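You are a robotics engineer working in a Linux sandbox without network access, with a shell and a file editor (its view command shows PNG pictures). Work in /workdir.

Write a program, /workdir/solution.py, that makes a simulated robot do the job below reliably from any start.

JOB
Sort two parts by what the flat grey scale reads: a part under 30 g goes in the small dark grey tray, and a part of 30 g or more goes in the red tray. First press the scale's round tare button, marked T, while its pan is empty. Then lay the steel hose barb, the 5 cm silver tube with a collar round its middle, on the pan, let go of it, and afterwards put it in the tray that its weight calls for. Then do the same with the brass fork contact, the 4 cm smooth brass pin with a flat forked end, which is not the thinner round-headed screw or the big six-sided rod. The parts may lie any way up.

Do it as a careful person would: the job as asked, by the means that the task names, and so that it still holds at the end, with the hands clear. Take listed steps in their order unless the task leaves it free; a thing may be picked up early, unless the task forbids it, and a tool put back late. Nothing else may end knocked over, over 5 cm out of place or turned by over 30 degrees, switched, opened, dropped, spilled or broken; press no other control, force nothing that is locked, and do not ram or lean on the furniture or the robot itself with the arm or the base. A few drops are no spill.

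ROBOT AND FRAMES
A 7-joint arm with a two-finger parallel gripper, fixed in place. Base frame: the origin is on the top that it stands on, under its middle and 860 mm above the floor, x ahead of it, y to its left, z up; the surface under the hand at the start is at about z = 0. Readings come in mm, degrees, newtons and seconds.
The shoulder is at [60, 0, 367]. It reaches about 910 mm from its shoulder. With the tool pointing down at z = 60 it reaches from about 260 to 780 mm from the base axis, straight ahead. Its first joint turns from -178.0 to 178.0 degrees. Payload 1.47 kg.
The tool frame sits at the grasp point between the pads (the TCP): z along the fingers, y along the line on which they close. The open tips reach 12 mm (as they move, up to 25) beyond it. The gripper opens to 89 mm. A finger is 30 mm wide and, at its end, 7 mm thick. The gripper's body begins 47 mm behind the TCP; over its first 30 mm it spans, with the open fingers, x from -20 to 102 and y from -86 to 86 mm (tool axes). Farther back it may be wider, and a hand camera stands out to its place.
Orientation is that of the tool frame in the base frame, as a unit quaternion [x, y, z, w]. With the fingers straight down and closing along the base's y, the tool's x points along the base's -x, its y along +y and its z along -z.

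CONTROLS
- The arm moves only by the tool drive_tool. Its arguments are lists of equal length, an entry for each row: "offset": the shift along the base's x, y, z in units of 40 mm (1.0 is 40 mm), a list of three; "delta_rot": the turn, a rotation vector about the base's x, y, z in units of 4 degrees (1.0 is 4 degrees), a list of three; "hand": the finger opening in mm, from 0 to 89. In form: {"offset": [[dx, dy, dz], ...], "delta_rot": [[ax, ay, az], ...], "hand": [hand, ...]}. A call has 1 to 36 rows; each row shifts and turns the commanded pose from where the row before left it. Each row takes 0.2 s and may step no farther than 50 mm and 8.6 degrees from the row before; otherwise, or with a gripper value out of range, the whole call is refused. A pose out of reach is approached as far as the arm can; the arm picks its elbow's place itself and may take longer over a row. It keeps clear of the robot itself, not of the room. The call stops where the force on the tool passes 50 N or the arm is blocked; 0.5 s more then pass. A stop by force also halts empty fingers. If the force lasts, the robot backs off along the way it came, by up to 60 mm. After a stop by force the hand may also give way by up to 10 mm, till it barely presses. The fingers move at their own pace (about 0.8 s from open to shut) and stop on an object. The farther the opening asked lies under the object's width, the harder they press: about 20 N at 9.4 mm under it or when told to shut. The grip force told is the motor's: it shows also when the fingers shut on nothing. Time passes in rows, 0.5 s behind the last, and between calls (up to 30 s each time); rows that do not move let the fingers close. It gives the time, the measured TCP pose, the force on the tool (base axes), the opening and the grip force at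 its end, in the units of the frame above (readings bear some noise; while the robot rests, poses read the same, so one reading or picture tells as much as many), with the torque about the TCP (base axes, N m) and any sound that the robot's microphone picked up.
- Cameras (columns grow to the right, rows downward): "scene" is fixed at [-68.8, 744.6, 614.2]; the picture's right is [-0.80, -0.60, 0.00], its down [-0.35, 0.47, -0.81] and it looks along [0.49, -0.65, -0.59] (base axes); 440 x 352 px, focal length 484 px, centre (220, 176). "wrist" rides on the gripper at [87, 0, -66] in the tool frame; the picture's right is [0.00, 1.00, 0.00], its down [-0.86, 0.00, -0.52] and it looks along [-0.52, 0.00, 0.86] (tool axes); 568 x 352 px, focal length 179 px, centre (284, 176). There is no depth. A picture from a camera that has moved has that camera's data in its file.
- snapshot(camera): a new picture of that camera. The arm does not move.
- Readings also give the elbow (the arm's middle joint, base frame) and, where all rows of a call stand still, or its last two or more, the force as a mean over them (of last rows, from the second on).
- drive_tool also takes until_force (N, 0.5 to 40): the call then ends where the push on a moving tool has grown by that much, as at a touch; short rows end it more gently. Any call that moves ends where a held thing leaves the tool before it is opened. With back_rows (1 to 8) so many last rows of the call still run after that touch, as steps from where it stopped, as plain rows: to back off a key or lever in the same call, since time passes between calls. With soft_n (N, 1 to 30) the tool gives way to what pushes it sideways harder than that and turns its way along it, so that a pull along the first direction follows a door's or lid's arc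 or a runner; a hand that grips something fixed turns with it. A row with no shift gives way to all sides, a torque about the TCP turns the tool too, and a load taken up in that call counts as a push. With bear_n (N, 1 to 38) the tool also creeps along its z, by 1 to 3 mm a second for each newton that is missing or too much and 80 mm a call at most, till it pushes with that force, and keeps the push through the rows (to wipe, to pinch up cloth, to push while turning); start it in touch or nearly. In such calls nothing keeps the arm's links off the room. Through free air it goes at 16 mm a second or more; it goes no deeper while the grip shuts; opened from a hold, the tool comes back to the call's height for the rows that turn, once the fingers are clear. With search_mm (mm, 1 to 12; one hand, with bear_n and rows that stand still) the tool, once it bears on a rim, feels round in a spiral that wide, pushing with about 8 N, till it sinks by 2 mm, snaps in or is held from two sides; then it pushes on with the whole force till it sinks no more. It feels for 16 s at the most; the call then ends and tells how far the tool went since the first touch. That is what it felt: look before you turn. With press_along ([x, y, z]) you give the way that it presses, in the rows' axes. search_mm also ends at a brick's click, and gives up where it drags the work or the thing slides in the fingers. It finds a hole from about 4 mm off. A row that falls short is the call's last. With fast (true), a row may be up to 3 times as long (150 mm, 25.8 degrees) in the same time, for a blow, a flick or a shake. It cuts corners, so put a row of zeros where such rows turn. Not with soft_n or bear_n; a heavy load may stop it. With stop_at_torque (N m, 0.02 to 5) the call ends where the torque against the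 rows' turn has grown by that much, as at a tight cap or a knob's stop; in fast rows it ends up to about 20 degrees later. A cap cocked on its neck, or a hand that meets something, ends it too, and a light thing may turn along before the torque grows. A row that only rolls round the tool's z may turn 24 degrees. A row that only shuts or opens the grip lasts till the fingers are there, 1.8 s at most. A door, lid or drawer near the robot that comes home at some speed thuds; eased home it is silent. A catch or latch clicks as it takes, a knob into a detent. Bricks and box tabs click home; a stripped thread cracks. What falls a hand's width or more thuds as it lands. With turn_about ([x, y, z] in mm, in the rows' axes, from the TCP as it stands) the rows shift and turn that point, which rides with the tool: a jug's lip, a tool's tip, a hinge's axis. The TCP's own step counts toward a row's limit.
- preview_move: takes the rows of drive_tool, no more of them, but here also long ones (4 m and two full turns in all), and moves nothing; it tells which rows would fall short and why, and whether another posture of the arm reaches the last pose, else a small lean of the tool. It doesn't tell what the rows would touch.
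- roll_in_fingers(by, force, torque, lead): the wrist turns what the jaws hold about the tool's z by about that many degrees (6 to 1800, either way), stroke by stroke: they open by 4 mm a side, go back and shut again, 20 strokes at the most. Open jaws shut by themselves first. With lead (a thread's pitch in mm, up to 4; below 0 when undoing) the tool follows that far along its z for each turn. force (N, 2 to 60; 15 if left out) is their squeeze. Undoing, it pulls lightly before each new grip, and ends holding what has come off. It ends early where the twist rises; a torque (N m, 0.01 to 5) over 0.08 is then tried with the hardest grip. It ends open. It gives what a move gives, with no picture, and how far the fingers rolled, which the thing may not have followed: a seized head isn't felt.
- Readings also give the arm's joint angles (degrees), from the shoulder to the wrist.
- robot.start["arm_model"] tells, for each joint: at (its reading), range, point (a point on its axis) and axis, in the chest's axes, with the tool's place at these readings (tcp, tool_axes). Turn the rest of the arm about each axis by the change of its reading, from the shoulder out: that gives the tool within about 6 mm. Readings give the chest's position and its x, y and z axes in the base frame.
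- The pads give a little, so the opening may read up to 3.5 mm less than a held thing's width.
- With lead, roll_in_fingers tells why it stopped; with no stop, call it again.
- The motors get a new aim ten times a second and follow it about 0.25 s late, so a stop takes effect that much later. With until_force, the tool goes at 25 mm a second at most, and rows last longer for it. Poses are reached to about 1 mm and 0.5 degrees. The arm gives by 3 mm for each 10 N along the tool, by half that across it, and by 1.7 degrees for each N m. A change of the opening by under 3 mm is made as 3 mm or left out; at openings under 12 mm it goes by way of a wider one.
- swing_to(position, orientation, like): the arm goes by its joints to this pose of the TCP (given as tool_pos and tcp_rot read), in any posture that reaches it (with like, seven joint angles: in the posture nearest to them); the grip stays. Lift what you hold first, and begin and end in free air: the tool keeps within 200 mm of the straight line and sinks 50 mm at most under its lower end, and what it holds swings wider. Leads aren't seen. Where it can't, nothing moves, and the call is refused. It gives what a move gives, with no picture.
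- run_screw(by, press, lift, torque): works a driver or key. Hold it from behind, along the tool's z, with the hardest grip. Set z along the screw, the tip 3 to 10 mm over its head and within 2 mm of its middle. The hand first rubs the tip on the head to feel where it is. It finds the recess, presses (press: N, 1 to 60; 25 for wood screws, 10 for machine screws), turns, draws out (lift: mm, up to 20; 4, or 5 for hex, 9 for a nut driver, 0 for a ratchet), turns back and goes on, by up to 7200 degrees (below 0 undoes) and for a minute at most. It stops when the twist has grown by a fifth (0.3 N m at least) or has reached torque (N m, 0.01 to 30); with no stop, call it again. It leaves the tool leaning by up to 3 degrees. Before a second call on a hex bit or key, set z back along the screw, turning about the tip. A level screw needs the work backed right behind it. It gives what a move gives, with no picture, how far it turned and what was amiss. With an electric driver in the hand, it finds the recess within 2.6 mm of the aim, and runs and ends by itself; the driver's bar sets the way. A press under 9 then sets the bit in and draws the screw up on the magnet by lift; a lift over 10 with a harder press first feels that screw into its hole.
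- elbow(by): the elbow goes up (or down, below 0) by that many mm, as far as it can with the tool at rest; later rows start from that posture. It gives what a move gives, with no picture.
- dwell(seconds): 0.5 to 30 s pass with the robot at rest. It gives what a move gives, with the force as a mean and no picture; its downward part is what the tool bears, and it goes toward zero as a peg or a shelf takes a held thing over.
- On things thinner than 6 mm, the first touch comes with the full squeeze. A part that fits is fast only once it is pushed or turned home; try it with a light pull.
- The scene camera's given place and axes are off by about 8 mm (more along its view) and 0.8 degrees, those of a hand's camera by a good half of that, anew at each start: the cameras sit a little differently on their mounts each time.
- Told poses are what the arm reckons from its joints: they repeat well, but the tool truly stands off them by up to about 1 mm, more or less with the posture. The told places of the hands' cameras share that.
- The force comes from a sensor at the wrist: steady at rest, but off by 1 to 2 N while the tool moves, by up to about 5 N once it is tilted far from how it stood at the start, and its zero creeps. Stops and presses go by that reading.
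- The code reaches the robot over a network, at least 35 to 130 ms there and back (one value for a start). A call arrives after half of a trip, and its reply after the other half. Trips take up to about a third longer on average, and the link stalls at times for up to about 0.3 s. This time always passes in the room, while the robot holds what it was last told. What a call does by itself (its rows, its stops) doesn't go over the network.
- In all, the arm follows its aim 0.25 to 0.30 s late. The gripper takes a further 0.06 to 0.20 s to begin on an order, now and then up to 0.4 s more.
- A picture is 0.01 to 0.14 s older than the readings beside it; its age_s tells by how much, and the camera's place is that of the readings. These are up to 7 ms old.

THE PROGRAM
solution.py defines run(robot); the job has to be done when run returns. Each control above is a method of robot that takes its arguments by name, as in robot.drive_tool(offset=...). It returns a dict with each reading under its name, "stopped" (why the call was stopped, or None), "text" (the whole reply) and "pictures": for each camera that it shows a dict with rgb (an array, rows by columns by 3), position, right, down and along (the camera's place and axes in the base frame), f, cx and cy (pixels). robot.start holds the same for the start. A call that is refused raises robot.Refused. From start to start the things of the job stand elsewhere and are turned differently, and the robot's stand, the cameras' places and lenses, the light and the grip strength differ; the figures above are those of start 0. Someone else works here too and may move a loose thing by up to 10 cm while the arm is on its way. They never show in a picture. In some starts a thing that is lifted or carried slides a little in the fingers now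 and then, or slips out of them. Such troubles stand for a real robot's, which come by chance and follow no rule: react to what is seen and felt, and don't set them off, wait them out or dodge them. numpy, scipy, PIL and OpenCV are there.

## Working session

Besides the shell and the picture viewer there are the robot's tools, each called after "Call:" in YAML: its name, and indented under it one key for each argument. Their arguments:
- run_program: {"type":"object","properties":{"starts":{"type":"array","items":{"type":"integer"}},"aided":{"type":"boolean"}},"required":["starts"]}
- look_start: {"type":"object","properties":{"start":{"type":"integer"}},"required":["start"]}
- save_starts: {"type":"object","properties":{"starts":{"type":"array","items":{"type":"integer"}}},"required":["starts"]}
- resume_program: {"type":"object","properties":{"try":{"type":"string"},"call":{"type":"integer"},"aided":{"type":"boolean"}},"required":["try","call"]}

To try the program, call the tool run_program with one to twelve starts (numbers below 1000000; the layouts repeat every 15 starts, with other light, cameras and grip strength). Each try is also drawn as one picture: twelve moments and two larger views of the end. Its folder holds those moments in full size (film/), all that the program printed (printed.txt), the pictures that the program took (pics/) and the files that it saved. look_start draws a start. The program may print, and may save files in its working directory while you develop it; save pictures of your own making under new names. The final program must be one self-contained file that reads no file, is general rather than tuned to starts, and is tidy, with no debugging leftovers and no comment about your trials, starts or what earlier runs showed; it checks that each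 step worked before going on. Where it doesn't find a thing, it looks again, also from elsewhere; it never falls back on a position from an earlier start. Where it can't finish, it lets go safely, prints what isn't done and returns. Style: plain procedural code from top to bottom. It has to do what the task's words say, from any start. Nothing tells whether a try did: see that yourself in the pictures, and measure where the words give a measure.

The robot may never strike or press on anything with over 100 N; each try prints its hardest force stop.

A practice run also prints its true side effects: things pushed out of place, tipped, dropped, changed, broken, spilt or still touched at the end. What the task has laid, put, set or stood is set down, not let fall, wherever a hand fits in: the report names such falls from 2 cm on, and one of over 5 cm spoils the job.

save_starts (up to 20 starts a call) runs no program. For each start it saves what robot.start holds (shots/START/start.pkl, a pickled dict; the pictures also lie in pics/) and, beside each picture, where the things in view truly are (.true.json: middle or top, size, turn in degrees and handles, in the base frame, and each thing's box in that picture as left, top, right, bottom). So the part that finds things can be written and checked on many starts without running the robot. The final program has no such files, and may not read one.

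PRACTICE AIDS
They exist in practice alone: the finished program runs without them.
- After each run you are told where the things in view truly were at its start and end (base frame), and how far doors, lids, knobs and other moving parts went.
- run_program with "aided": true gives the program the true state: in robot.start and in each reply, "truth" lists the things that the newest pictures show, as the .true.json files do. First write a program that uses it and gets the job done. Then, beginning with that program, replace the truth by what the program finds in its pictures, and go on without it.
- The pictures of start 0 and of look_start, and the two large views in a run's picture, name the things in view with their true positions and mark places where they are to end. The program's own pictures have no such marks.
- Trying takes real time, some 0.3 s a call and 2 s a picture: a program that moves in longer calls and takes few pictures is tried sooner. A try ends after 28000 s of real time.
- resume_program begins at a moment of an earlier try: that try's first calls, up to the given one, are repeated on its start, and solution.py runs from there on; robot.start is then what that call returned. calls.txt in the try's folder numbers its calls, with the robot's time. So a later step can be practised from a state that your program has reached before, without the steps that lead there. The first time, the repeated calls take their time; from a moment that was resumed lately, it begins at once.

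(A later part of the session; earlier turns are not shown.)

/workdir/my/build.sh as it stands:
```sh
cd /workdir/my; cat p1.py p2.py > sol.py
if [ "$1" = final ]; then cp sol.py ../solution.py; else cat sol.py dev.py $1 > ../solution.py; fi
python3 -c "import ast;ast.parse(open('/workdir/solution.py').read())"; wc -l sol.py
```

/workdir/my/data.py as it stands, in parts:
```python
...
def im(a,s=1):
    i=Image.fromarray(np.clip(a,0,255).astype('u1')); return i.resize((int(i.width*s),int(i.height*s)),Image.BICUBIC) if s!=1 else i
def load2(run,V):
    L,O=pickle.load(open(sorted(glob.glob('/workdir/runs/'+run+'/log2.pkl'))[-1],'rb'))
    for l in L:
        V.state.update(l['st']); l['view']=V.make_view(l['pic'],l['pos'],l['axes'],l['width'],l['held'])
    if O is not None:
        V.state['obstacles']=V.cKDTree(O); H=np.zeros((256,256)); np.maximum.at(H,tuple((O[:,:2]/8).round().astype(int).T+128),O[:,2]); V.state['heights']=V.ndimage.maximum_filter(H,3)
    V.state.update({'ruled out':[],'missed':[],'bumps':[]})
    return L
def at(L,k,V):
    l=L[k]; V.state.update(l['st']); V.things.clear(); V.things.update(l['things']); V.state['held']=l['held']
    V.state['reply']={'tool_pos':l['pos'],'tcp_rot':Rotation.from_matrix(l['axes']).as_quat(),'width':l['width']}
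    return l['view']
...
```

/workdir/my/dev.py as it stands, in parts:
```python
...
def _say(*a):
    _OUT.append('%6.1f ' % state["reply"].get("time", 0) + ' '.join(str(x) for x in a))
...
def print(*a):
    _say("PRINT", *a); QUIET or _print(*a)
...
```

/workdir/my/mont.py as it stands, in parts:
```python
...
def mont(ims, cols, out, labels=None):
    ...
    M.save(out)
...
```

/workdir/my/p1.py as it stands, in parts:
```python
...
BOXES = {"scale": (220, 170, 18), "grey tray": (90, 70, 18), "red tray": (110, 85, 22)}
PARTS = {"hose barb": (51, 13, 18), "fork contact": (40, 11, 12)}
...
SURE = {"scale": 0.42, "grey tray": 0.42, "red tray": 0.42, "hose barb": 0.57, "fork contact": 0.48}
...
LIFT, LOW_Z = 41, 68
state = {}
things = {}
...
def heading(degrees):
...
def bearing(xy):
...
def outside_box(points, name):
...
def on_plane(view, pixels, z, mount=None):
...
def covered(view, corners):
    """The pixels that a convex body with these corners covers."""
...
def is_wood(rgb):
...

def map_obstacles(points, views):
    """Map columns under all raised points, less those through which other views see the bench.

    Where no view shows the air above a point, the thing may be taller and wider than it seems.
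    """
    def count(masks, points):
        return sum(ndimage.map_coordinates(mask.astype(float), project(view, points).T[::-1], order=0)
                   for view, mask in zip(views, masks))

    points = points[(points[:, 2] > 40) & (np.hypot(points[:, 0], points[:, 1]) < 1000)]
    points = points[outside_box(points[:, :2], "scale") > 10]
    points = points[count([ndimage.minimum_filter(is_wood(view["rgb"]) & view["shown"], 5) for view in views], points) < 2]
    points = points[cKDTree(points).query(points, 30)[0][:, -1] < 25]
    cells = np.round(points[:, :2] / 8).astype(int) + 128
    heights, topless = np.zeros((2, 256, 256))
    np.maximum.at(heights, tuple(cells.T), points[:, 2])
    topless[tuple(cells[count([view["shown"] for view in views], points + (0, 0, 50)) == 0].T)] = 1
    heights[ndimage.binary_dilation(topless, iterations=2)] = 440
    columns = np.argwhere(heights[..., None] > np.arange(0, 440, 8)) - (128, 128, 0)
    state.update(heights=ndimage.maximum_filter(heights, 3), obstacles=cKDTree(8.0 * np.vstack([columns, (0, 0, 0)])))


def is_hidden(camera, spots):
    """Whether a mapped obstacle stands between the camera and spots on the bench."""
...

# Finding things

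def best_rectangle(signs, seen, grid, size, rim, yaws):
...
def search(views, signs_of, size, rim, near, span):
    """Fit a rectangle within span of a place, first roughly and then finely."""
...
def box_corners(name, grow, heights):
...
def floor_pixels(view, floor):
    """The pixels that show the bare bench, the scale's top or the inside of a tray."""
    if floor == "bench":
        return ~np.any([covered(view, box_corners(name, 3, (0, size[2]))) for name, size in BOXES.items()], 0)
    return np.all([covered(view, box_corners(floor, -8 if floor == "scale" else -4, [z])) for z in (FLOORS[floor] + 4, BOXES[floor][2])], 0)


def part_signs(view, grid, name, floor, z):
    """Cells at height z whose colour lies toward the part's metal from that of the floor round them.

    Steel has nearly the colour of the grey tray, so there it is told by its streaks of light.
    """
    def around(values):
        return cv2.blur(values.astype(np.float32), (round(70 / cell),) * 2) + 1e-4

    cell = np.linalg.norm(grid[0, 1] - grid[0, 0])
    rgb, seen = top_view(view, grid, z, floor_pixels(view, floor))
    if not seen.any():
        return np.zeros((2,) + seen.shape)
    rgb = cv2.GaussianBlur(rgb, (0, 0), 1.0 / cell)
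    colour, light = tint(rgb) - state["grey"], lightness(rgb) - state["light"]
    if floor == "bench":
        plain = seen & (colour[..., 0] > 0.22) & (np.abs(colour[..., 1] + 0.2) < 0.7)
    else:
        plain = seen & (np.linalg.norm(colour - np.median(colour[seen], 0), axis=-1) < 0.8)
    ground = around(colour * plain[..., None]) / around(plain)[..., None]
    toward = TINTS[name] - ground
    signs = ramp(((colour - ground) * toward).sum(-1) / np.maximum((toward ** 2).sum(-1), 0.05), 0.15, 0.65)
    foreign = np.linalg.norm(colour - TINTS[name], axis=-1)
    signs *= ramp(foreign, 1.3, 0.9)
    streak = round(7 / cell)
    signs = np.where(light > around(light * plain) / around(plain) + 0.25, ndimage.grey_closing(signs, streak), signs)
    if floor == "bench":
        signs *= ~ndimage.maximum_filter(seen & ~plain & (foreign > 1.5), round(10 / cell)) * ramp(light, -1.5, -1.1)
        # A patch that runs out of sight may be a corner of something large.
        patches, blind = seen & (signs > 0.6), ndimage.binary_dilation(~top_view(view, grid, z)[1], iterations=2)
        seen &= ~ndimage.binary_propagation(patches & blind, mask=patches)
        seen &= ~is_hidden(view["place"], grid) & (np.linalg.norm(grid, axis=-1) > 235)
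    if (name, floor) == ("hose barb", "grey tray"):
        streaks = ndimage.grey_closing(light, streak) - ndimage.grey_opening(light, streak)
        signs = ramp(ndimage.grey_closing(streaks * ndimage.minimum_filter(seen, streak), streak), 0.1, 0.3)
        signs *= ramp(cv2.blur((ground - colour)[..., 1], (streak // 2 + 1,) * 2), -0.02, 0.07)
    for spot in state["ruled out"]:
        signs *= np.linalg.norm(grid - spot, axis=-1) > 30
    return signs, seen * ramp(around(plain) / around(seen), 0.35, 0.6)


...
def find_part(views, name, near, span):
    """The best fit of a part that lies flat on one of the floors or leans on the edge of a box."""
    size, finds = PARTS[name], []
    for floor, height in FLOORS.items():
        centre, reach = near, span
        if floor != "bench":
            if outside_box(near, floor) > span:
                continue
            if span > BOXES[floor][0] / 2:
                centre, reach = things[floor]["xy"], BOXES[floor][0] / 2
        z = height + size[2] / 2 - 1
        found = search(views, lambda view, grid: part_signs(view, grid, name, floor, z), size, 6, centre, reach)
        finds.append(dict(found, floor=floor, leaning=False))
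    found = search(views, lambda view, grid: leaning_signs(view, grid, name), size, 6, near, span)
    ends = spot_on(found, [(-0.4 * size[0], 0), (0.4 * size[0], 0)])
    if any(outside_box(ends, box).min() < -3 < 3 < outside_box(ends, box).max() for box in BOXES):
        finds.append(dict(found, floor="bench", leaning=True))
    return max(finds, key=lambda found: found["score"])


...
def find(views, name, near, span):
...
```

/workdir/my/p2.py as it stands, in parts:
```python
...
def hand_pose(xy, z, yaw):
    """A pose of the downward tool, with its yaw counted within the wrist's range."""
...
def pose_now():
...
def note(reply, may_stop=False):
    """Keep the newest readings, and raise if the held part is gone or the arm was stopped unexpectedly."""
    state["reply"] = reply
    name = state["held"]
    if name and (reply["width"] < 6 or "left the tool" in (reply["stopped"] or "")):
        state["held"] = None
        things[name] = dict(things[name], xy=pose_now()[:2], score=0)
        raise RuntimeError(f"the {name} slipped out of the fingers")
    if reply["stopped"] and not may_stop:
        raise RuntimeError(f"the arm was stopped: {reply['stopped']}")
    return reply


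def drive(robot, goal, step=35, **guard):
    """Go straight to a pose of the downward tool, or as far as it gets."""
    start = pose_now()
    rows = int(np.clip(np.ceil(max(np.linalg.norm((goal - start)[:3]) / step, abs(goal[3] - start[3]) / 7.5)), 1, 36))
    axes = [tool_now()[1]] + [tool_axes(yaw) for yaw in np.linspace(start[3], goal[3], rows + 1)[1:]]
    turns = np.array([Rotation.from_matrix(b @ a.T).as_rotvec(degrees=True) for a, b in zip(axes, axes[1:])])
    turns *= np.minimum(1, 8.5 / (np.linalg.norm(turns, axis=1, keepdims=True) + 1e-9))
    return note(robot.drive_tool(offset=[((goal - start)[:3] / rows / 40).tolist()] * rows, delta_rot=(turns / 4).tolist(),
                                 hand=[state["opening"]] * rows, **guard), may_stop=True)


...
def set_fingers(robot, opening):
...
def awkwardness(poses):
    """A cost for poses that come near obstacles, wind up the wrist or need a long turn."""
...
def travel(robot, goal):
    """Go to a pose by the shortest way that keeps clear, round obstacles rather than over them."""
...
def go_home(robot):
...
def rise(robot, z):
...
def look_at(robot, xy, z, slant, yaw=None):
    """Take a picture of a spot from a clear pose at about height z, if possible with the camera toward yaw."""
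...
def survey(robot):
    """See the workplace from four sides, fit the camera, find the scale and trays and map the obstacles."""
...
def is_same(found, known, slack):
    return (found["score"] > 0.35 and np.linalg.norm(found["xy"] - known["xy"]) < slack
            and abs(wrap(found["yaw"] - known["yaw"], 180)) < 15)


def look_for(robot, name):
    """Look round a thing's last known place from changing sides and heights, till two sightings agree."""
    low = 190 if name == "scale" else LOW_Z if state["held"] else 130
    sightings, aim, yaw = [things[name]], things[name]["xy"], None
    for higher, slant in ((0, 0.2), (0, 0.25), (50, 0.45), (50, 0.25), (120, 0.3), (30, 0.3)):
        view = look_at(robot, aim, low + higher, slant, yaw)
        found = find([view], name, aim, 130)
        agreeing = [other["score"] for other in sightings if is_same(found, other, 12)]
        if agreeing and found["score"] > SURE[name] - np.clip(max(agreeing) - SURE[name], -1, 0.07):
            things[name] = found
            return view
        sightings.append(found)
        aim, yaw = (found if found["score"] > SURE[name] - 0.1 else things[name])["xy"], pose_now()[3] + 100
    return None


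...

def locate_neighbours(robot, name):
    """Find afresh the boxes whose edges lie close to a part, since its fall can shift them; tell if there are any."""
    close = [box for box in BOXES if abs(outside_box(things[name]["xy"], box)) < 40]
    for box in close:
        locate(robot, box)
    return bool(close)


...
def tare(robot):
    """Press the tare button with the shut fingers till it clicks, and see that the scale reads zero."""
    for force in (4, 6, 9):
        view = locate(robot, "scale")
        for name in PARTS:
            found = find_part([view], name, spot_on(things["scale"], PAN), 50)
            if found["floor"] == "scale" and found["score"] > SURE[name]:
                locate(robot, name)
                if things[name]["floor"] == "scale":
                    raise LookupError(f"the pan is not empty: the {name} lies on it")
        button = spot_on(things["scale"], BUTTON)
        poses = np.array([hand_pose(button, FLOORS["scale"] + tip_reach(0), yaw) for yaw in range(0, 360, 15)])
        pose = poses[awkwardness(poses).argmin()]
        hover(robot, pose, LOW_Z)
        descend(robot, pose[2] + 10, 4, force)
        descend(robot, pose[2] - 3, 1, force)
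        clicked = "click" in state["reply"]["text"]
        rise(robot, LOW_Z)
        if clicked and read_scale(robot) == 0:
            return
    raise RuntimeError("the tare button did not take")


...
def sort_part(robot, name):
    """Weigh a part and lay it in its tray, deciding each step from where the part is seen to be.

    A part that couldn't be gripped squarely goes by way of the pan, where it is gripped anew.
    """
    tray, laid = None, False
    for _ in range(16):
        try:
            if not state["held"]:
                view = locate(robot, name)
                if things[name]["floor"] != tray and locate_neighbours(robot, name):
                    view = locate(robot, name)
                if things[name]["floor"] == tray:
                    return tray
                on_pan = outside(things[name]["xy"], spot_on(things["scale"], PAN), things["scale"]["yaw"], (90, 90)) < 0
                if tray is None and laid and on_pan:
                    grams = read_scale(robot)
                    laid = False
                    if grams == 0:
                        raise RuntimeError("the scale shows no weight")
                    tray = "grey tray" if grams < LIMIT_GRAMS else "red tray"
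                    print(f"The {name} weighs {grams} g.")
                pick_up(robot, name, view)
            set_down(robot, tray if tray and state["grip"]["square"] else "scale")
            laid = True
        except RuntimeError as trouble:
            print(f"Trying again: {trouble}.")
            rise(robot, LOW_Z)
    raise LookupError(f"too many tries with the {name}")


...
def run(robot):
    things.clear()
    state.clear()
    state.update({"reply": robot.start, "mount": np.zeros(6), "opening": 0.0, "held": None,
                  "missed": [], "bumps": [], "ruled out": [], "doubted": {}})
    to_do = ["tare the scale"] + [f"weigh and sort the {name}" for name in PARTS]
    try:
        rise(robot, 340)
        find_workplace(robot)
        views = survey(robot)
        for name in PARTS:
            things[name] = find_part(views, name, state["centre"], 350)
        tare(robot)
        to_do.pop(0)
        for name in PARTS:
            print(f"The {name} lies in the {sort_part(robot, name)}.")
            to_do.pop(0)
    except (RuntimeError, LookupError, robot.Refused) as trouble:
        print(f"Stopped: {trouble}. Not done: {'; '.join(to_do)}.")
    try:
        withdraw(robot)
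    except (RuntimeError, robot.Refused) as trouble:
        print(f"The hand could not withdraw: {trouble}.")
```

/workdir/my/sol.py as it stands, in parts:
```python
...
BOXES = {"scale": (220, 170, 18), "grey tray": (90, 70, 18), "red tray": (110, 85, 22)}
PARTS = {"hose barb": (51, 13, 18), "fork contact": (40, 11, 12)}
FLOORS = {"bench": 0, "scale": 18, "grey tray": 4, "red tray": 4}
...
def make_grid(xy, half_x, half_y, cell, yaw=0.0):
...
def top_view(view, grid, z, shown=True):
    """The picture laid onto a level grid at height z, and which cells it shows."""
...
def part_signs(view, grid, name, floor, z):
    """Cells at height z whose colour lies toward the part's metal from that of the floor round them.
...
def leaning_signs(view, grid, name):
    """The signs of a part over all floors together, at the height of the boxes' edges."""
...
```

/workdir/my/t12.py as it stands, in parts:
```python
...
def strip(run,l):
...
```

```bash
cd /workdir/my; grep -n -A12 "slipped" ../runs/019_start65/trace.txt | tail -14 | cut -c1-260; python3 - <<'E'
from data import *
import sol as V
L=load2('019_start65',V)
ims=[];tags=[]
for k in (26,27,28,29,30,31):
    v=at(L,k,V); g=V.make_grid((400,123),65,65,0.55)
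    rgb,_=V.top_view(v,g,20); ims.append(im(rgb)); tags.append(str(k))
for k in (26,27,28,29,30,31):
    v=at(L,k,V); g=V.make_grid((400,123),65,65,1)
    s,seen=V.leaning_signs(v,g,'hose barb'); ims.append(im(np.dstack([s*seen*255,s*seen*255,(1-seen)*160+s*seen*255]),1.8)); tags.append('')
mont(ims,6,'v.png',tags)
E
```

```text
--
178: 155.9 PRINT Trying again: the hose barb slipped out of the fingers.
179- 155.9 drive [3.809e+02 1.287e+02 1.300e+02 3.000e-01]  clear 35
180- 156.6   at [380.9, 128.6, 76.0] yaw 0 w 0.0 F [0.1, 0.0, -0.3] E [172.1, 40.9, 640.0] J [19, 13, 2, 154, -3, 13, 24] STOP stopped in row 1: the held thing left the tool; the commanded pose is now the measured one 
181- 156.6 drive [3.809e+02 1.287e+02 6.760e+01 3.000e-01] {'until_force': 8} clear 0
182- 157.6   at [380.8, 128.8, 67.3] yaw 0 w 0.0 F [0.3, 0.0, -0.2] E [180.0, 45.2, 636.0] J [20, 15, 2, 154, -3, 11, 24]  
183- 157.6 PRINT Trying again: something is in the hand's way.
184- 157.6 drive [3.808e+02 1.288e+02 1.300e+02 3.000e-01] {'until_force': 8} clear 1
185- 161.2   at [380.5, 128.7, 130.1] yaw 0 w 0.0 F [0.2, -0.2, 0.0] E [116.0, 21.9, 659.0] J [18, 2, 3, 154, 0, 24, 21]  
186- 161.2 drive [333.1 128.7 130.   -0. ] {'until_force': 8} clear 27
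187- 163.7   at [333.2, 128.6, 130.0] yaw -0 w 0.0 F [0.6, -0.2, -0.1] E [79.9, 11.9, 664.0] J [20, -6, 5, 163, 1, 22, 25]  
188- 164.8   at [333.5, 128.6, 130.0] yaw -0 w 0.0 F [0.6, -0.1, -0.4] E [79.9, 12.9, 664.2] J [20, -6, 5, 163, 1, 22, 25]  
189- 164.8 picture 26
190- 164.8 FIND_PART ['hose barb'] 0.29 [391.9 128.7] 24 bench LEAN (0.3s)
```

View /workdir/my/v.png

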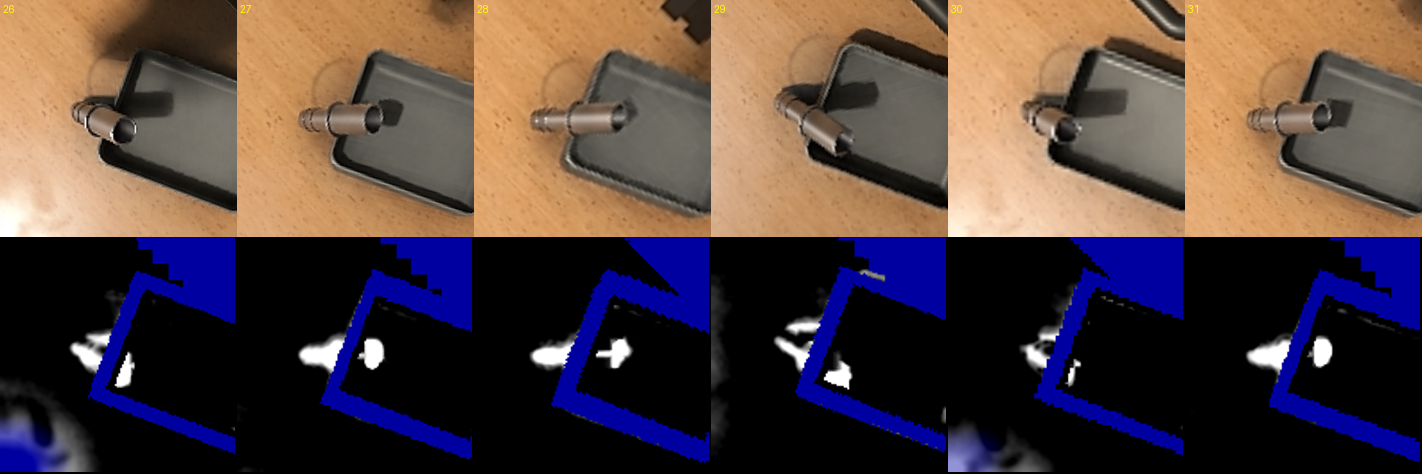

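```bash
cd /workdir/my; python3 - <<'E'
s=open('p1.py').read()
s=s.replace('''        finds.append(dict(found, floor="bench", leaning=True))''','''        finds.append(dict(found, floor="bench", leaning=True, score=found["score"] + 0.1))''')
s=s.replace('''    """The best fit of a part that lies flat on one of the floors or leans on the edge of a box."""''',
'''    """The best fit of a part that lies flat on one of the floors or leans on the edge of a box.

    A leaning part looks shorter and shows nothing where it crosses the edge, which its score allows for.
    """''')
open('p1.py','w').write(s)
s=open('p2.py').read()
old=s[s.index("    name = state[\"held\"]\n    if name and (reply"):s.index("def drive(")]
new='''    name, lost = state["held"], "left the tool" in (reply["stopped"] or "")
    if name and (lost or reply["width"] < 6):
        state["held"] = None
        things[name] = dict(things[name], xy=pose_now()[:2], score=0)
        raise RuntimeError(f"the {name} slipped out of the fingers")
    if lost or reply["stopped"] and not may_stop:
        raise RuntimeError(f"the arm was stopped ({reply['stopped']})")
    return reply


'''
s=s.replace(old,new)
s=s.replace('''known["yaw"], 180)) < 15)''','''known["yaw"], 180)) < (30 if found.get("leaning") else 15))''')
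old=s[s.index("def look_for("):s.index("def locate_neighbours")]
new='''def look_for(robot, name, sure):
    """Look round a thing's last known place from changing sides and heights, till two sightings agree."""
    low = 190 if name == "scale" else LOW_Z if state["held"] else 130
    sightings, aim, yaw = [things[name]], things[name]["xy"], None
    for higher, slant in ((0, 0.2), (0, 0.25), (50, 0.45), (50, 0.25), (120, 0.3), (30, 0.3)):
        view = look_at(robot, aim, low + higher, slant, yaw)
        found = find([view], name, aim, 130)
        agreeing = [other["score"] for other in sightings if is_same(found, other, 12)]
        if agreeing and found["score"] > sure - min(max(agreeing) - sure, 0.07):
            things[name] = found
            return view
        sightings.append(found)
        aim, yaw = (found if found["score"] > sure - 0.1 else things[name])["xy"], pose_now()[3] + 100
    return None


def locate(robot, name):
    """Find a thing afresh: near where it was, else anywhere, else by a poorer likeness. Return the view that shows it."""
    last, state["ruled out"] = things[name], []
    view = look_for(robot, name, SURE[name])
    if view is None:
        go_home(robot)
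        views = survey(robot)
        for _ in range(3 if name in PARTS else 1):
            things[name] = find(views, name, state["centre"], 350)
            if things[name]["score"] < SURE[name] - 0.2:
                break
            view = look_for(robot, name, SURE[name])
            if view is not None:
                return view
            state["ruled out"].append(things[name]["xy"])
        things[name], state["ruled out"] = last, []
        view = look_for(robot, name, max(SURE[name] - 0.17, 0.35))
    if view is None:
        raise LookupError(f"the {name} was not found")
    return view


'''
s=s.replace(old,new)
s=s.replace('''        try:
            if not state["held"]:
                view = locate(robot, name)''','''        try:
            rise(robot, LOW_Z)
            if not state["held"]:
                view = locate(robot, name)''')
s=s.replace('''            print(f"Trying again: {trouble}.")
            rise(robot, LOW_Z)
''','''            print(f"Trying again: {trouble}.")
''')
open('p2.py','w').write(s)
E
sh build.sh; time python3 t24.py '019*' '018*' '016*' | cut -c1-700
```

```text
898 sol.py
019_start64 
019_start65 #26 hose 0.29 [392 129] > 0.39 [392 129] | #27 hose 0.55 [394 123] > 0.65 [394 123] | #28 hose 0.55 [395 123] > 0.65 [395 123] | #29 hose 0.42 [394 129] > 0.52 [394 129] | #31 hose 0.55 [394 123] > 0.65 [394 123]
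019_start66 
019_start67 
019_start68 #30 fork 0.00 [677 389] > 0.02 [700 387]
019_start69 
019_start70 #19 hose -0.01 [320 177] > 0.22 [311 234]
019_start71 
019_start72 
019_start73 
019_start74 
019_start75 
018_start61 #20 hose 0.17 [188 210] > 0.48 [253 235] | #21 hose 0.12 [267 247] > 0.43 [301 293] | #24 hose 0.16 [256 240] > 0.47 [292 299]
018_start62 
018_start63 
016_start61 #49 hose 0.49 [276 308] > -0.07 [341 243] | #50 hose 0.41 [277 316] > 0.06 [253 372] | #51 hose 0.39 [238 374] > 0.18 [299 436] | #54 hose 0.44 [276 315] > 0.36 [237 375] | #55 hose 0.48 [245 367] > 0.41 [262 352] | #55 hose 0.41 [157 222] > -0.02 [197 171] | #56 hose 0.50 [130 254] > 0.07 [ 85 267] | #57 hose 0.47 [131 252] > 0.51 [169 226] | #58 hose 0.43 [129 253] > 0.27 [110 269] | #59 hose 0.39 [185 221] > 0.09 [247 234] | #60 hose 0.45 [175 216] > 0.54 [168 221] | #84 fork 0.60 [710 232] > 0.04 [729 201] | #86 fork 0.47 [686 247] > 0.15 [726 194] | #97 fork 0.61 [674 259] > 0.12 [726 195] | #104 fork 0.59 [675 260] > 0.16 [726 196] | #111 fork 0.63 [674 260] > 0.16 [728 196
real	1m5.254s
user	1m50.656s
sys	0m1.882s
```

```bash
cd /workdir/my; python3 - <<'E'
from data import *
import sol as V
L=load2('018_start61',V)
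ims=[];tags=[];b=[]
for k in (18,19,20,21,22,23,24):
    v=at(L,k,V); g=V.make_grid((293,297),100,100,1)
    rgb,_=V.top_view(v,g,8); ims.append(im(rgb)); tags.append(str(k)+' '+str(v['place'].round().astype(int)))
    g=V.make_grid((293,297),170,170,1)
    s,seen=[a[70:-70,70:-70] for a in V.part_signs(v,g,'hose barb','bench',8)]; b.append(im(np.dstack([s*seen*255,s*seen*255,(1-seen)*160+s*seen*255])))
    print(k,[ (round(f['score'],2),f['xy'].round()) for f in (V.find([v],'hose barb',np.array([293.,297]),sp) for sp in (130,60,20))])
mont(ims+b,7,'v.png',tags+['']*7)
E
```

```text
18 [(np.float32(0.22), array([300., 292.])), (np.float32(0.23), array([289., 287.])), (np.float32(0.23), array([289., 287.]))]
19 [(np.float32(0.65), array([293., 299.])), (np.float32(0.65), array([293., 299.])), (np.float32(0.65), array([293., 299.]))]
20 [(np.float32(0.17), array([188., 210.])), (np.float32(0.46), array([266., 244.])), (np.float32(0.4), array([286., 272.]))]
21 [(np.float32(0.13), array([267., 246.])), (np.float32(0.44), array([301., 292.])), (np.float32(0.44), array([301., 292.]))]
22 [(np.float32(0.7), array([294., 297.])), (np.float32(0.7), array([294., 297.])), (np.float32(0.7), array([294., 297.]))]
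23 [(np.float32(0.14), array([378., 474.])), (np.float32(0.06), array([346., 331.])), (np.float32(0.23), array([294., 277.]))]
24 [(np.float32(0.2), array([269., 363.])), (np.float32(0.2), array([271., 359.])), (np.float32(0.47), array([292., 298.]))]
```

View /workdir/my/v.png

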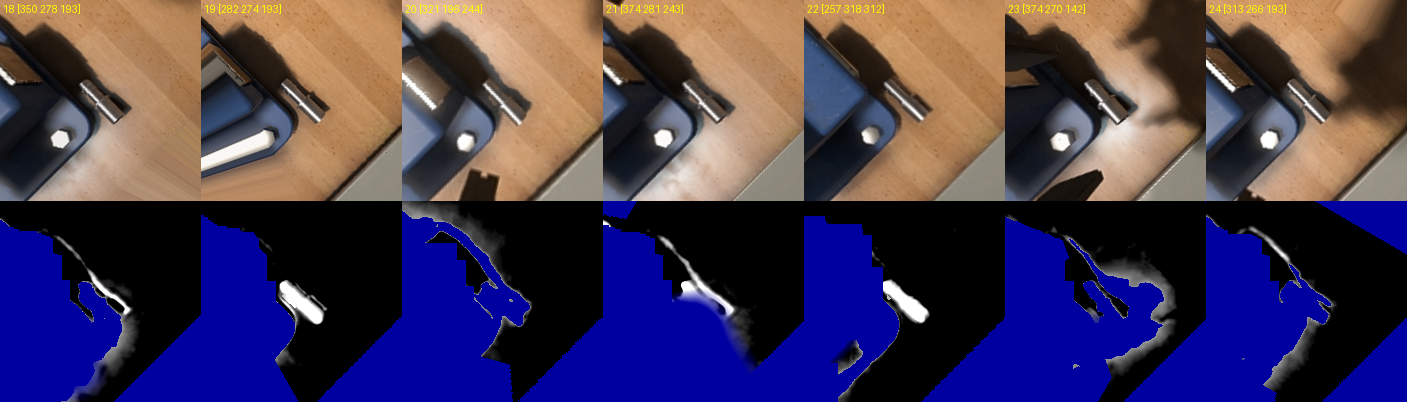

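```bash
cd /workdir/my; cp sol.py sol_prev.py; python3 - <<'E'
s=open('p1.py').read()
old=s[s.index("        # A patch that runs out of sight"):s.index('    if (name, floor) == ("hose barb", "grey tray")')]
s=s.replace(old,'')
s=s.replace('''    rgb, seen = top_view(view, grid, z, floor_pixels(view, floor))
''','''    rgb, seen = top_view(view, grid, z, floor_pixels(view, floor))
    if floor == "bench":
        seen &= ~is_hidden(view["place"], grid) & ~is_cluttered(grid)
''')
s=s.replace('''# Finding things
''','''def map_clutter(views):
    """Map the broad patches, other than the scale and trays, where no survey has shown bare bench."""
    grid = make_grid((0, 0), 1000, 1000, 2)
    bare = [is_wood(cv2.blur(rgb, (2, 2))) & seen for rgb, seen in (top_view(view, grid, 0) for view in views)]
    bare = np.any(bare + [outside_box(grid, name) < 10 for name in BOXES], 0)
    broad = ndimage.distance_transform_edt(~ndimage.binary_opening(bare, iterations=3)) > 8
    state["clutter"] &= ndimage.distance_transform_edt(~broad) < 9


def is_cluttered(spots):
    return ndimage.map_coordinates(state["clutter"], np.moveaxis(spots / 2 + 500, -1, 0)[::-1], order=0, mode="nearest")


# Finding things
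''')
open('p1.py','w').write(s)
s=open('p2.py').read()
s=s.replace('''    map_obstacles(points, views)
''','''    map_obstacles(points, views)
    map_clutter(views)
''')
s=s.replace('''"held": None,
''','''"held": None, "clutter": True,
''')
open('p2.py','w').write(s)
s=open('data.py').read()
s=s.replace('''    return L
def at(''','''    if hasattr(V,'map_clutter') and len(L)>13:
        at(L,13,V); V.state['clutter']=True; V.map_clutter([L[j]['view'] for j in (1,4,7,10)])
    return L
def at(''')
open('data.py','w').write(s)
E
sh build.sh; cat > t26.py <<'E'
from data import *
import sol as V, warnings; warnings.simplefilter('ignore')
ims=[];tags=[]
for r in sys.argv[1:]:
    t=time.time(); L=load2('*_start'+r,V); at(L,13,V); print(time.time()-t)
    g=V.make_grid((450,250),420,420,1.8); sh=[V.top_view(L[j]['view'],g,0) for j in (1,4,7,10)]
    base=np.nan_to_num(np.nanmedian(np.array([np.where(s[...,None],r,np.nan) for r,s in sh]),0))
    c=V.is_cluttered(g); base[c]=base[c]*0.7+np.array([70,0,70])
    ims.append(im(base)); tags.append(r)
mont(ims,3,'v.png',tags)
E
python3 t26.py 61 62 63 66 68 74
```

```text
910 sol.py
0.6404986381530762
0.5388710498809814
0.5323140621185303
0.5319805145263672
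0.5013349056243896
0.5065567493438721
```

View /workdir/my/v.png

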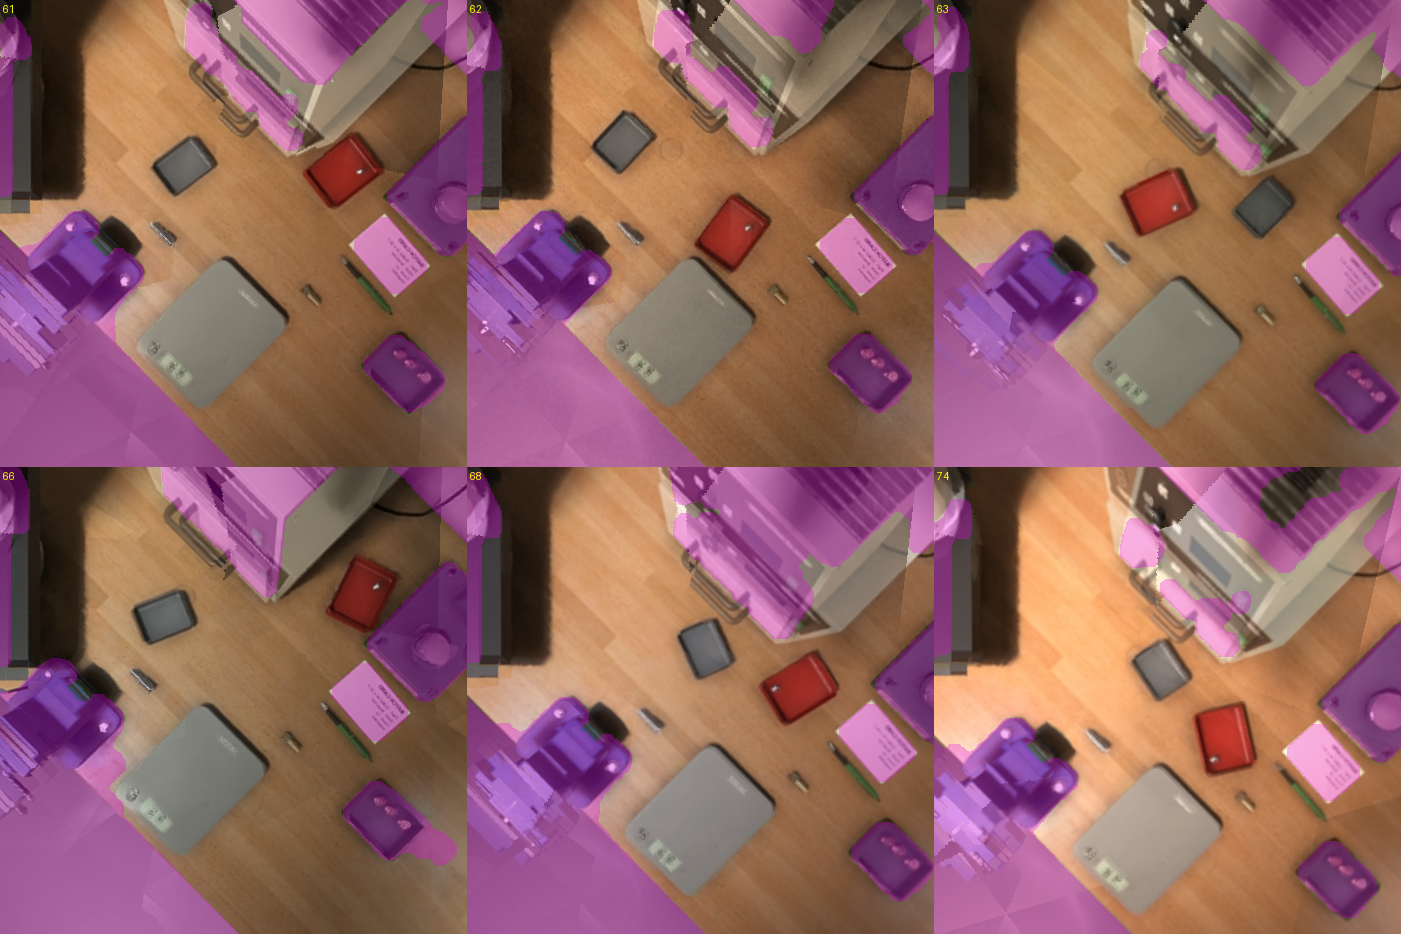

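```bash
cd /workdir/my; python3 - <<'E'
s=open('p1.py').read()
s=s.replace('''    bare = np.any(bare + [outside_box(grid, name) < 10 for name in BOXES], 0)
''','''    bare = np.any(bare + [outside_box(grid, name) < 10 for name in BOXES], 0) & (np.linalg.norm(grid, axis=-1) > 235)
''')
open('p1.py','w').write(s)
E
sh build.sh; cat > t27.py <<'E'
# old vs new part finder on logged close views
from data import *
import sol as V, sol_prev as W, cv2
from multiprocessing import Pool
cv2.setNumThreads(1)
def one(run):
    A=load2(run,V); B=load2(run,W); out=[]
    for k in range(13,min(len(A),110)):
        if A[k]['pos'][2]>270 or A[k]['held']: continue
        a=at(A,k,V); b=at(B,k,W)
        near=V.on_plane(a,a['centre']+(0,-45),0)
        for name in V.PARTS:
            if np.linalg.norm(V.things[name]['xy']-near)>260: continue
            f,g=V.find_part([a],name,near,130),W.find_part([b],name,near,130)
            if max(f['score'],g['score'])>V.SURE[name]-0.15 and (abs(f['score']-g['score'])>0.07 or np.linalg.norm(f['xy']-g['xy'])>8):
                out.append('#%d%s %.2f %d,%d>%.2f %d,%d'%(k,name[0],g['score'],*g['xy'],f['score'],*f['xy']))
    return run+' '+' | '.join(out)
if __name__=='__main__':
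    runs=[r.split('/')[-2] for p in sys.argv[1:] for r in sorted(glob.glob('/workdir/runs/'+p+'/log2.pkl'))]
    with Pool(2) as p: print('\n'.join(x[:1300] for x in p.map(one,runs,1)))
E
time python3 t27.py '016*' '017*' '018*' '019*'
```

```text
910 sol.py
016_start61 #15h 0.61 219,395>0.14 367,480 | #52h 0.13 313,448>0.49 260,241 | #53h 0.42 278,310>0.19 283,302 | #55h 0.46 275,330>0.13 368,476 | #60h 0.55 167,219>-0.00 277,276 | #85f 0.53 656,146>0.55 805,274 | #87f 0.53 579,190>0.48 760,229 | #97f 0.40 652,154>0.46 672,256 | #105f 0.42 646,152>0.46 756,225
017_start62 #15h 0.47 219,395>0.18 232,391 | #49h 0.16 386,521>0.48 410,618 | #51h 0.67 220,391>0.16 311,452 | #69h 0.19 286,319>0.61 377,584 | #69f 0.10 521,561>0.43 373,580 | #79h 0.17 522,541>0.65 416,619 | #81f 0.16 363,322>0.68 515,462 | #85h 0.24 412,494>0.46 653,307 | #107f 0.56 727,179>0.27 723,179
018_start61 #15h 0.60 218,394>0.14 366,479 | #18h 0.23 288,286>0.45 286,295 | #20h 0.17 189,209>0.54 265,245 | #24h 0.15 256,240>0.45 291,298 | #29h 0.52 218,395>0.16 365,478
018_start62 #15h 0.47 219,396>0.19 238,385 | #21h 0.62 220,395>0.29 238,385 | #23h 0.18 294,263>0.75 383,279 | #26h 0.24 285,321>0.63 377,584 | #26f 0.08 365,319>0.34 373,581
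018_start63 #14f 0.38 338,558>0.13 336,400 | #15h 0.70 256,430>0.30 279,414 | #21h 0.64 255,430>0.21 277,416
019_start64 #15h 0.59 218,394>0.15 374,504 | #21h 0.64 218,394>0.12 372,505
019_start65 #15h 0.50 219,396>0.13 313,455 | #21h 0.58 218,397>0.14 313,455 | #22f 0.15 347,471>0.34 327,534
019_start66 #15h 0.68 185,357>0.12 277,419 | #21h 0.69 184,358>0.12 276,423
019_start67 #15h 0.66 185,359>0.16 339,472 | #23h 0.63 184,360>0.15 339,471 | #30f 0.32 619,271>0.65 639,335
019_start68 #15h 0.52 256,430>0.18 411,542 | #21h 0.58 256,430>0.15 348,490 | #25f 0.07 563,528>0.67 624,395 | #30f 0.32 706,305>0.57 572,410
019_start69 #15h 0.68 185,357>0.28 210,339 | #21h 0.67 184,358>0.27 208,341 | #22f 0.13 306,434>0.36 277,487
019_start70 #15h 0.62 183,358>0.17 278,419 | #27h 0.70 184,357>0.16 291,417
019_start71 #15h 0.61 220,393>0.17 368,481 | #21h 0.64 220,394>0.18 365,478
019_start72 #15h 0.62 183,359>0.16 274,422 | #24h 0.59 183,358>0.16 337,470
019_start73 #15h 0.67 220,395>0.18 246,379 | #21h 0.66 219,396>0.21 246,379
019_start74 #15h 0.63 219,466>0.24 247,446 | #17f 0.22 351,256>0.51 344,276 | #21h 0.60 219,466>0.21 247,446 | #29h 0.16 516,348>0.50 652,377 | #33f 0.34 318,608>0.12 259,464
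019_start75 #15h 0.65 220,392>0.26 248,372 | #21h 0.70 221,392>0.36 247,372
real	3m36.711s
user	7m7.431s
sys	0m2.328s
```

```bash
cd /workdir/my; cat > t28.py <<'E'
from data import *
import sol as V
# run:k:name:x:y -> crop and leaning cue map
a=[];b=[];tags=[]
for s in sys.argv[1:]:
    r,k,name,x,y=s.split(':'); L=load2(r.replace('_','_start'),V); name={'f':'fork contact','h':'hose barb'}[name]
    v=at(L,int(k),V); near=np.array([float(x),float(y)])
    f=V.find_part([v],name,near,20); g=V.make_grid(near,150,150,1); c=np.s_[65:-65,65:-65]
    rgb,sh=V.top_view(v,g,8); rgb[~sh]*=0.5
    sg,seen=V.leaning_signs(v,g,name) if f['leaning'] else V.part_signs(v,g,name,f['floor'],V.FLOORS[f['floor']]+V.PARTS[name][2]/2-1)
    a.append(im(rgb[c])); b.append(im(np.dstack([sg*seen*255,sg*seen*255,(1-seen)*160+sg*seen*255])[c])); tags.append('%s %s %.2f %s%s'%(r,k,f['score'],f['floor'][:3],' L'*f['leaning']))
mont(a+b,len(a),'v.png',tags+['']*len(a))
E
python3 t28.py 017_62:69:h:377:584 017_62:79:h:416:619 017_62:81:f:515:462 018_61:20:h:265:245 018_61:18:h:286:295 019_74:29:h:652:377 019_74:17:f:344:276 019_68:30:f:572:410 016_61:85:f:805:274
```

```text
(no output)
```

View /workdir/my/v.png

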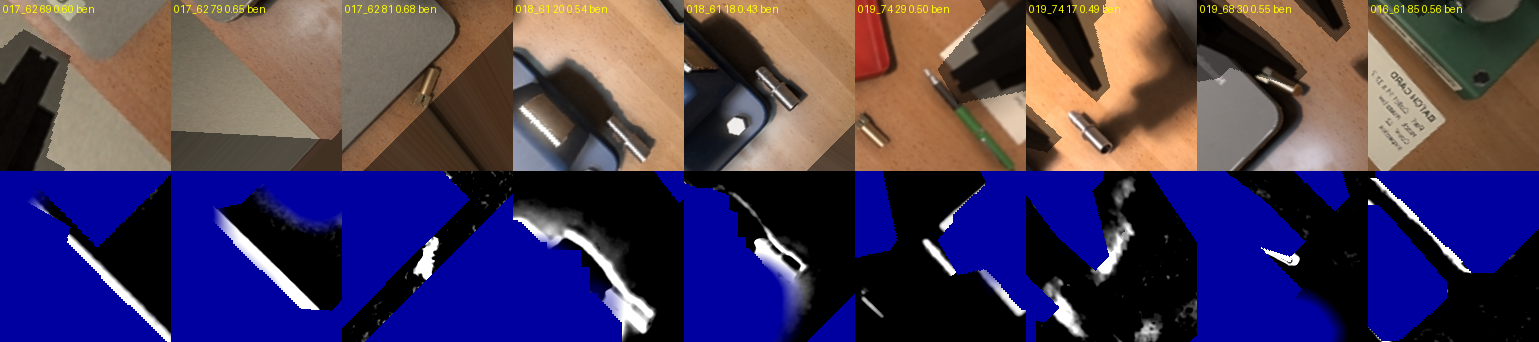

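```bash
cd /workdir/my; python3 - <<'E'
s=open('p1.py').read()
s=s.replace('''        seen &= ~is_hidden(view["place"], grid) & ~is_cluttered(grid)
''','''        seen &= ~is_hidden(view["place"], grid)
''')
s=s.replace('''        return ~np.any([covered(view, box_corners(name, 3, (0, size[2]))) for name, size in BOXES.items()], 0)
''','''        pixels = np.moveaxis(np.indices(view["shown"].shape)[::-1], 0, -1)
        boxes = [covered(view, box_corners(name, 3, (0, size[2]))) for name, size in BOXES.items()]
        return ~np.any(boxes + [is_cluttered(on_plane(view, pixels, z)) for z in (-3, 14)], 0)
''')
open('p1.py','w').write(s)
E
sh build.sh; time python3 t27.py '016*' '017*' '018*' '019*' | sed -E 's/#[0-9]+[hf] [0-9.]+ [0-9,]+>-?0\.[0-3][0-9] [0-9,]+( \|)?//g; s/  +/ /g'
```

```text
912 sol.py
016_start61 #52h 0.13 313,448>0.49 260,241 | #89f 0.41 642,157>0.46 728,196 | #100f 0.41 641,156>0.45 729,197
017_start62 #81f 0.16 363,322>0.68 515,462 | #85h 0.24 412,494>0.47 653,307 | 
018_start61 #18h 0.23 288,286>0.53 287,296 | #20h 0.17 189,209>0.54 265,245 | #24h 0.15 256,240>0.51 291,298 | 
018_start62 #23h 0.18 294,263>0.75 383,279
018_start63 
019_start64 
019_start65 
019_start66 
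019_start67 #30f 0.32 619,271>0.65 639,335
019_start68 #25f 0.07 563,528>0.67 624,395 | #30f 0.32 706,305>0.57 572,410
019_start69 
019_start70 
019_start71 
019_start72 
019_start73 
019_start74 #17f 0.22 351,256>0.51 344,276 | #29h 0.16 516,348>0.50 652,377 | 
019_start75 
real	4m14.006s
user	8m17.589s
sys	0m2.093s
```

```bash
cd /workdir/my; cat > drops.py <<'E'

# ---- dev scenario: deliberate drops on box edges to practise recovery
DROPS = {}
_set_down = set_down
def set_down(robot, floor):
    name = state["held"]
    rng = state.setdefault('rng', np.random.default_rng(int(abs(state["mount"][0]) * 1e4)))
    own, other = ("grey tray", "red tray") if name == "hose barb" else ("red tray", "grey tray")
    todo = state.setdefault('D' + name, [own, own, "scale", own])
    if not todo or floor == "scale":
        return _set_down(robot, floor)
    box = todo.pop(0)
    source = things[own if box == "scale" else "scale"]["xy"]
    way = heading(bearing(source - things[box]["xy"]) + rng.uniform(-35, 35))
    line = things[box]["xy"] + np.arange(0, 200)[:, None] * way
    out = rng.uniform(-4, 12)
    xy = line[np.abs(outside_box(line, box) - out).argmin()]
    turn = bearing(way) + rng.uniform(-60, 60)
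    poses = np.array([hand_pose(xy, LOW_Z, turn + k) for k in (0, 180)])
    travel(robot, poses[awkwardness(poses).argmin()])
    _say('DROP', box, round(out), round(turn - bearing(way)), np.round(xy))
    set_fingers(robot, state["reply"]["width"] + 15)
    robot.dwell(seconds=1)
    set_fingers(robot, 0)
_sort_part = sort_part
def sort_part(robot, name):
    for _ in range(2):
        try:
            return _sort_part(robot, name)
        except LookupError as e:
            print('GAVE UP', e)
            if 'not found' in str(e): return None
QUIET = True
E
sh build.sh drops.py
cat > tr3.py <<'E'
# after each DROP: the finds, grips and messages up to the next successful lift
import sys,re,glob
for f in sorted(glob.glob('/workdir/runs/'+sys.argv[1]+'/trace.txt')):
    out=[f.split('/')[-2]]; on=False; k=0
    for l in open(f):
        r=l[7:].strip()
        if r.startswith('picture'): k=r.split()[1]
        if r.startswith('DROP') or ('slipped' in r and not on): on=True; out.append('\n'+r.replace(' tray','').replace('PRINT Trying again: the ',''))
        elif 'lies in' in r or 'GAVE' in r or 'Stopped' in r: out.append(r[6:]); on=False
        elif on and r.startswith('FIND_PART'):
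            m=re.search(r"\] (\S+) \[ ?(\S+) +(\S+) *\] (\S+) (\w+)(.*?)\(",r); out.append('#%s %s %.0f,%.0f/%s%s%s'%(k,m[1],float(m[2]),float(m[3]),m[4],m[5][0],'L'*('LEAN' in m[6])))
        elif on and r.startswith('TRUE'): out.append('T'+r[5]+re.sub(r'\.0|None| ','',r[10:]))
        elif on and r.startswith('PLAN_GRIP'): out.append('GRIP'+re.sub(r'\.| +(?=\s)','',r.split("']")[1].rsplit('(',1)[0]))
        elif on and r.startswith('PRINT') and 'slipped' not in r: out.append('!'+r[6:].replace('Trying again: ','')[:42])
        elif on and 'passed its limit' in r or 'blocked' in r: out.append('FORCE')
    print(' '.join(out))
E
```

```text
912 sol.py
```

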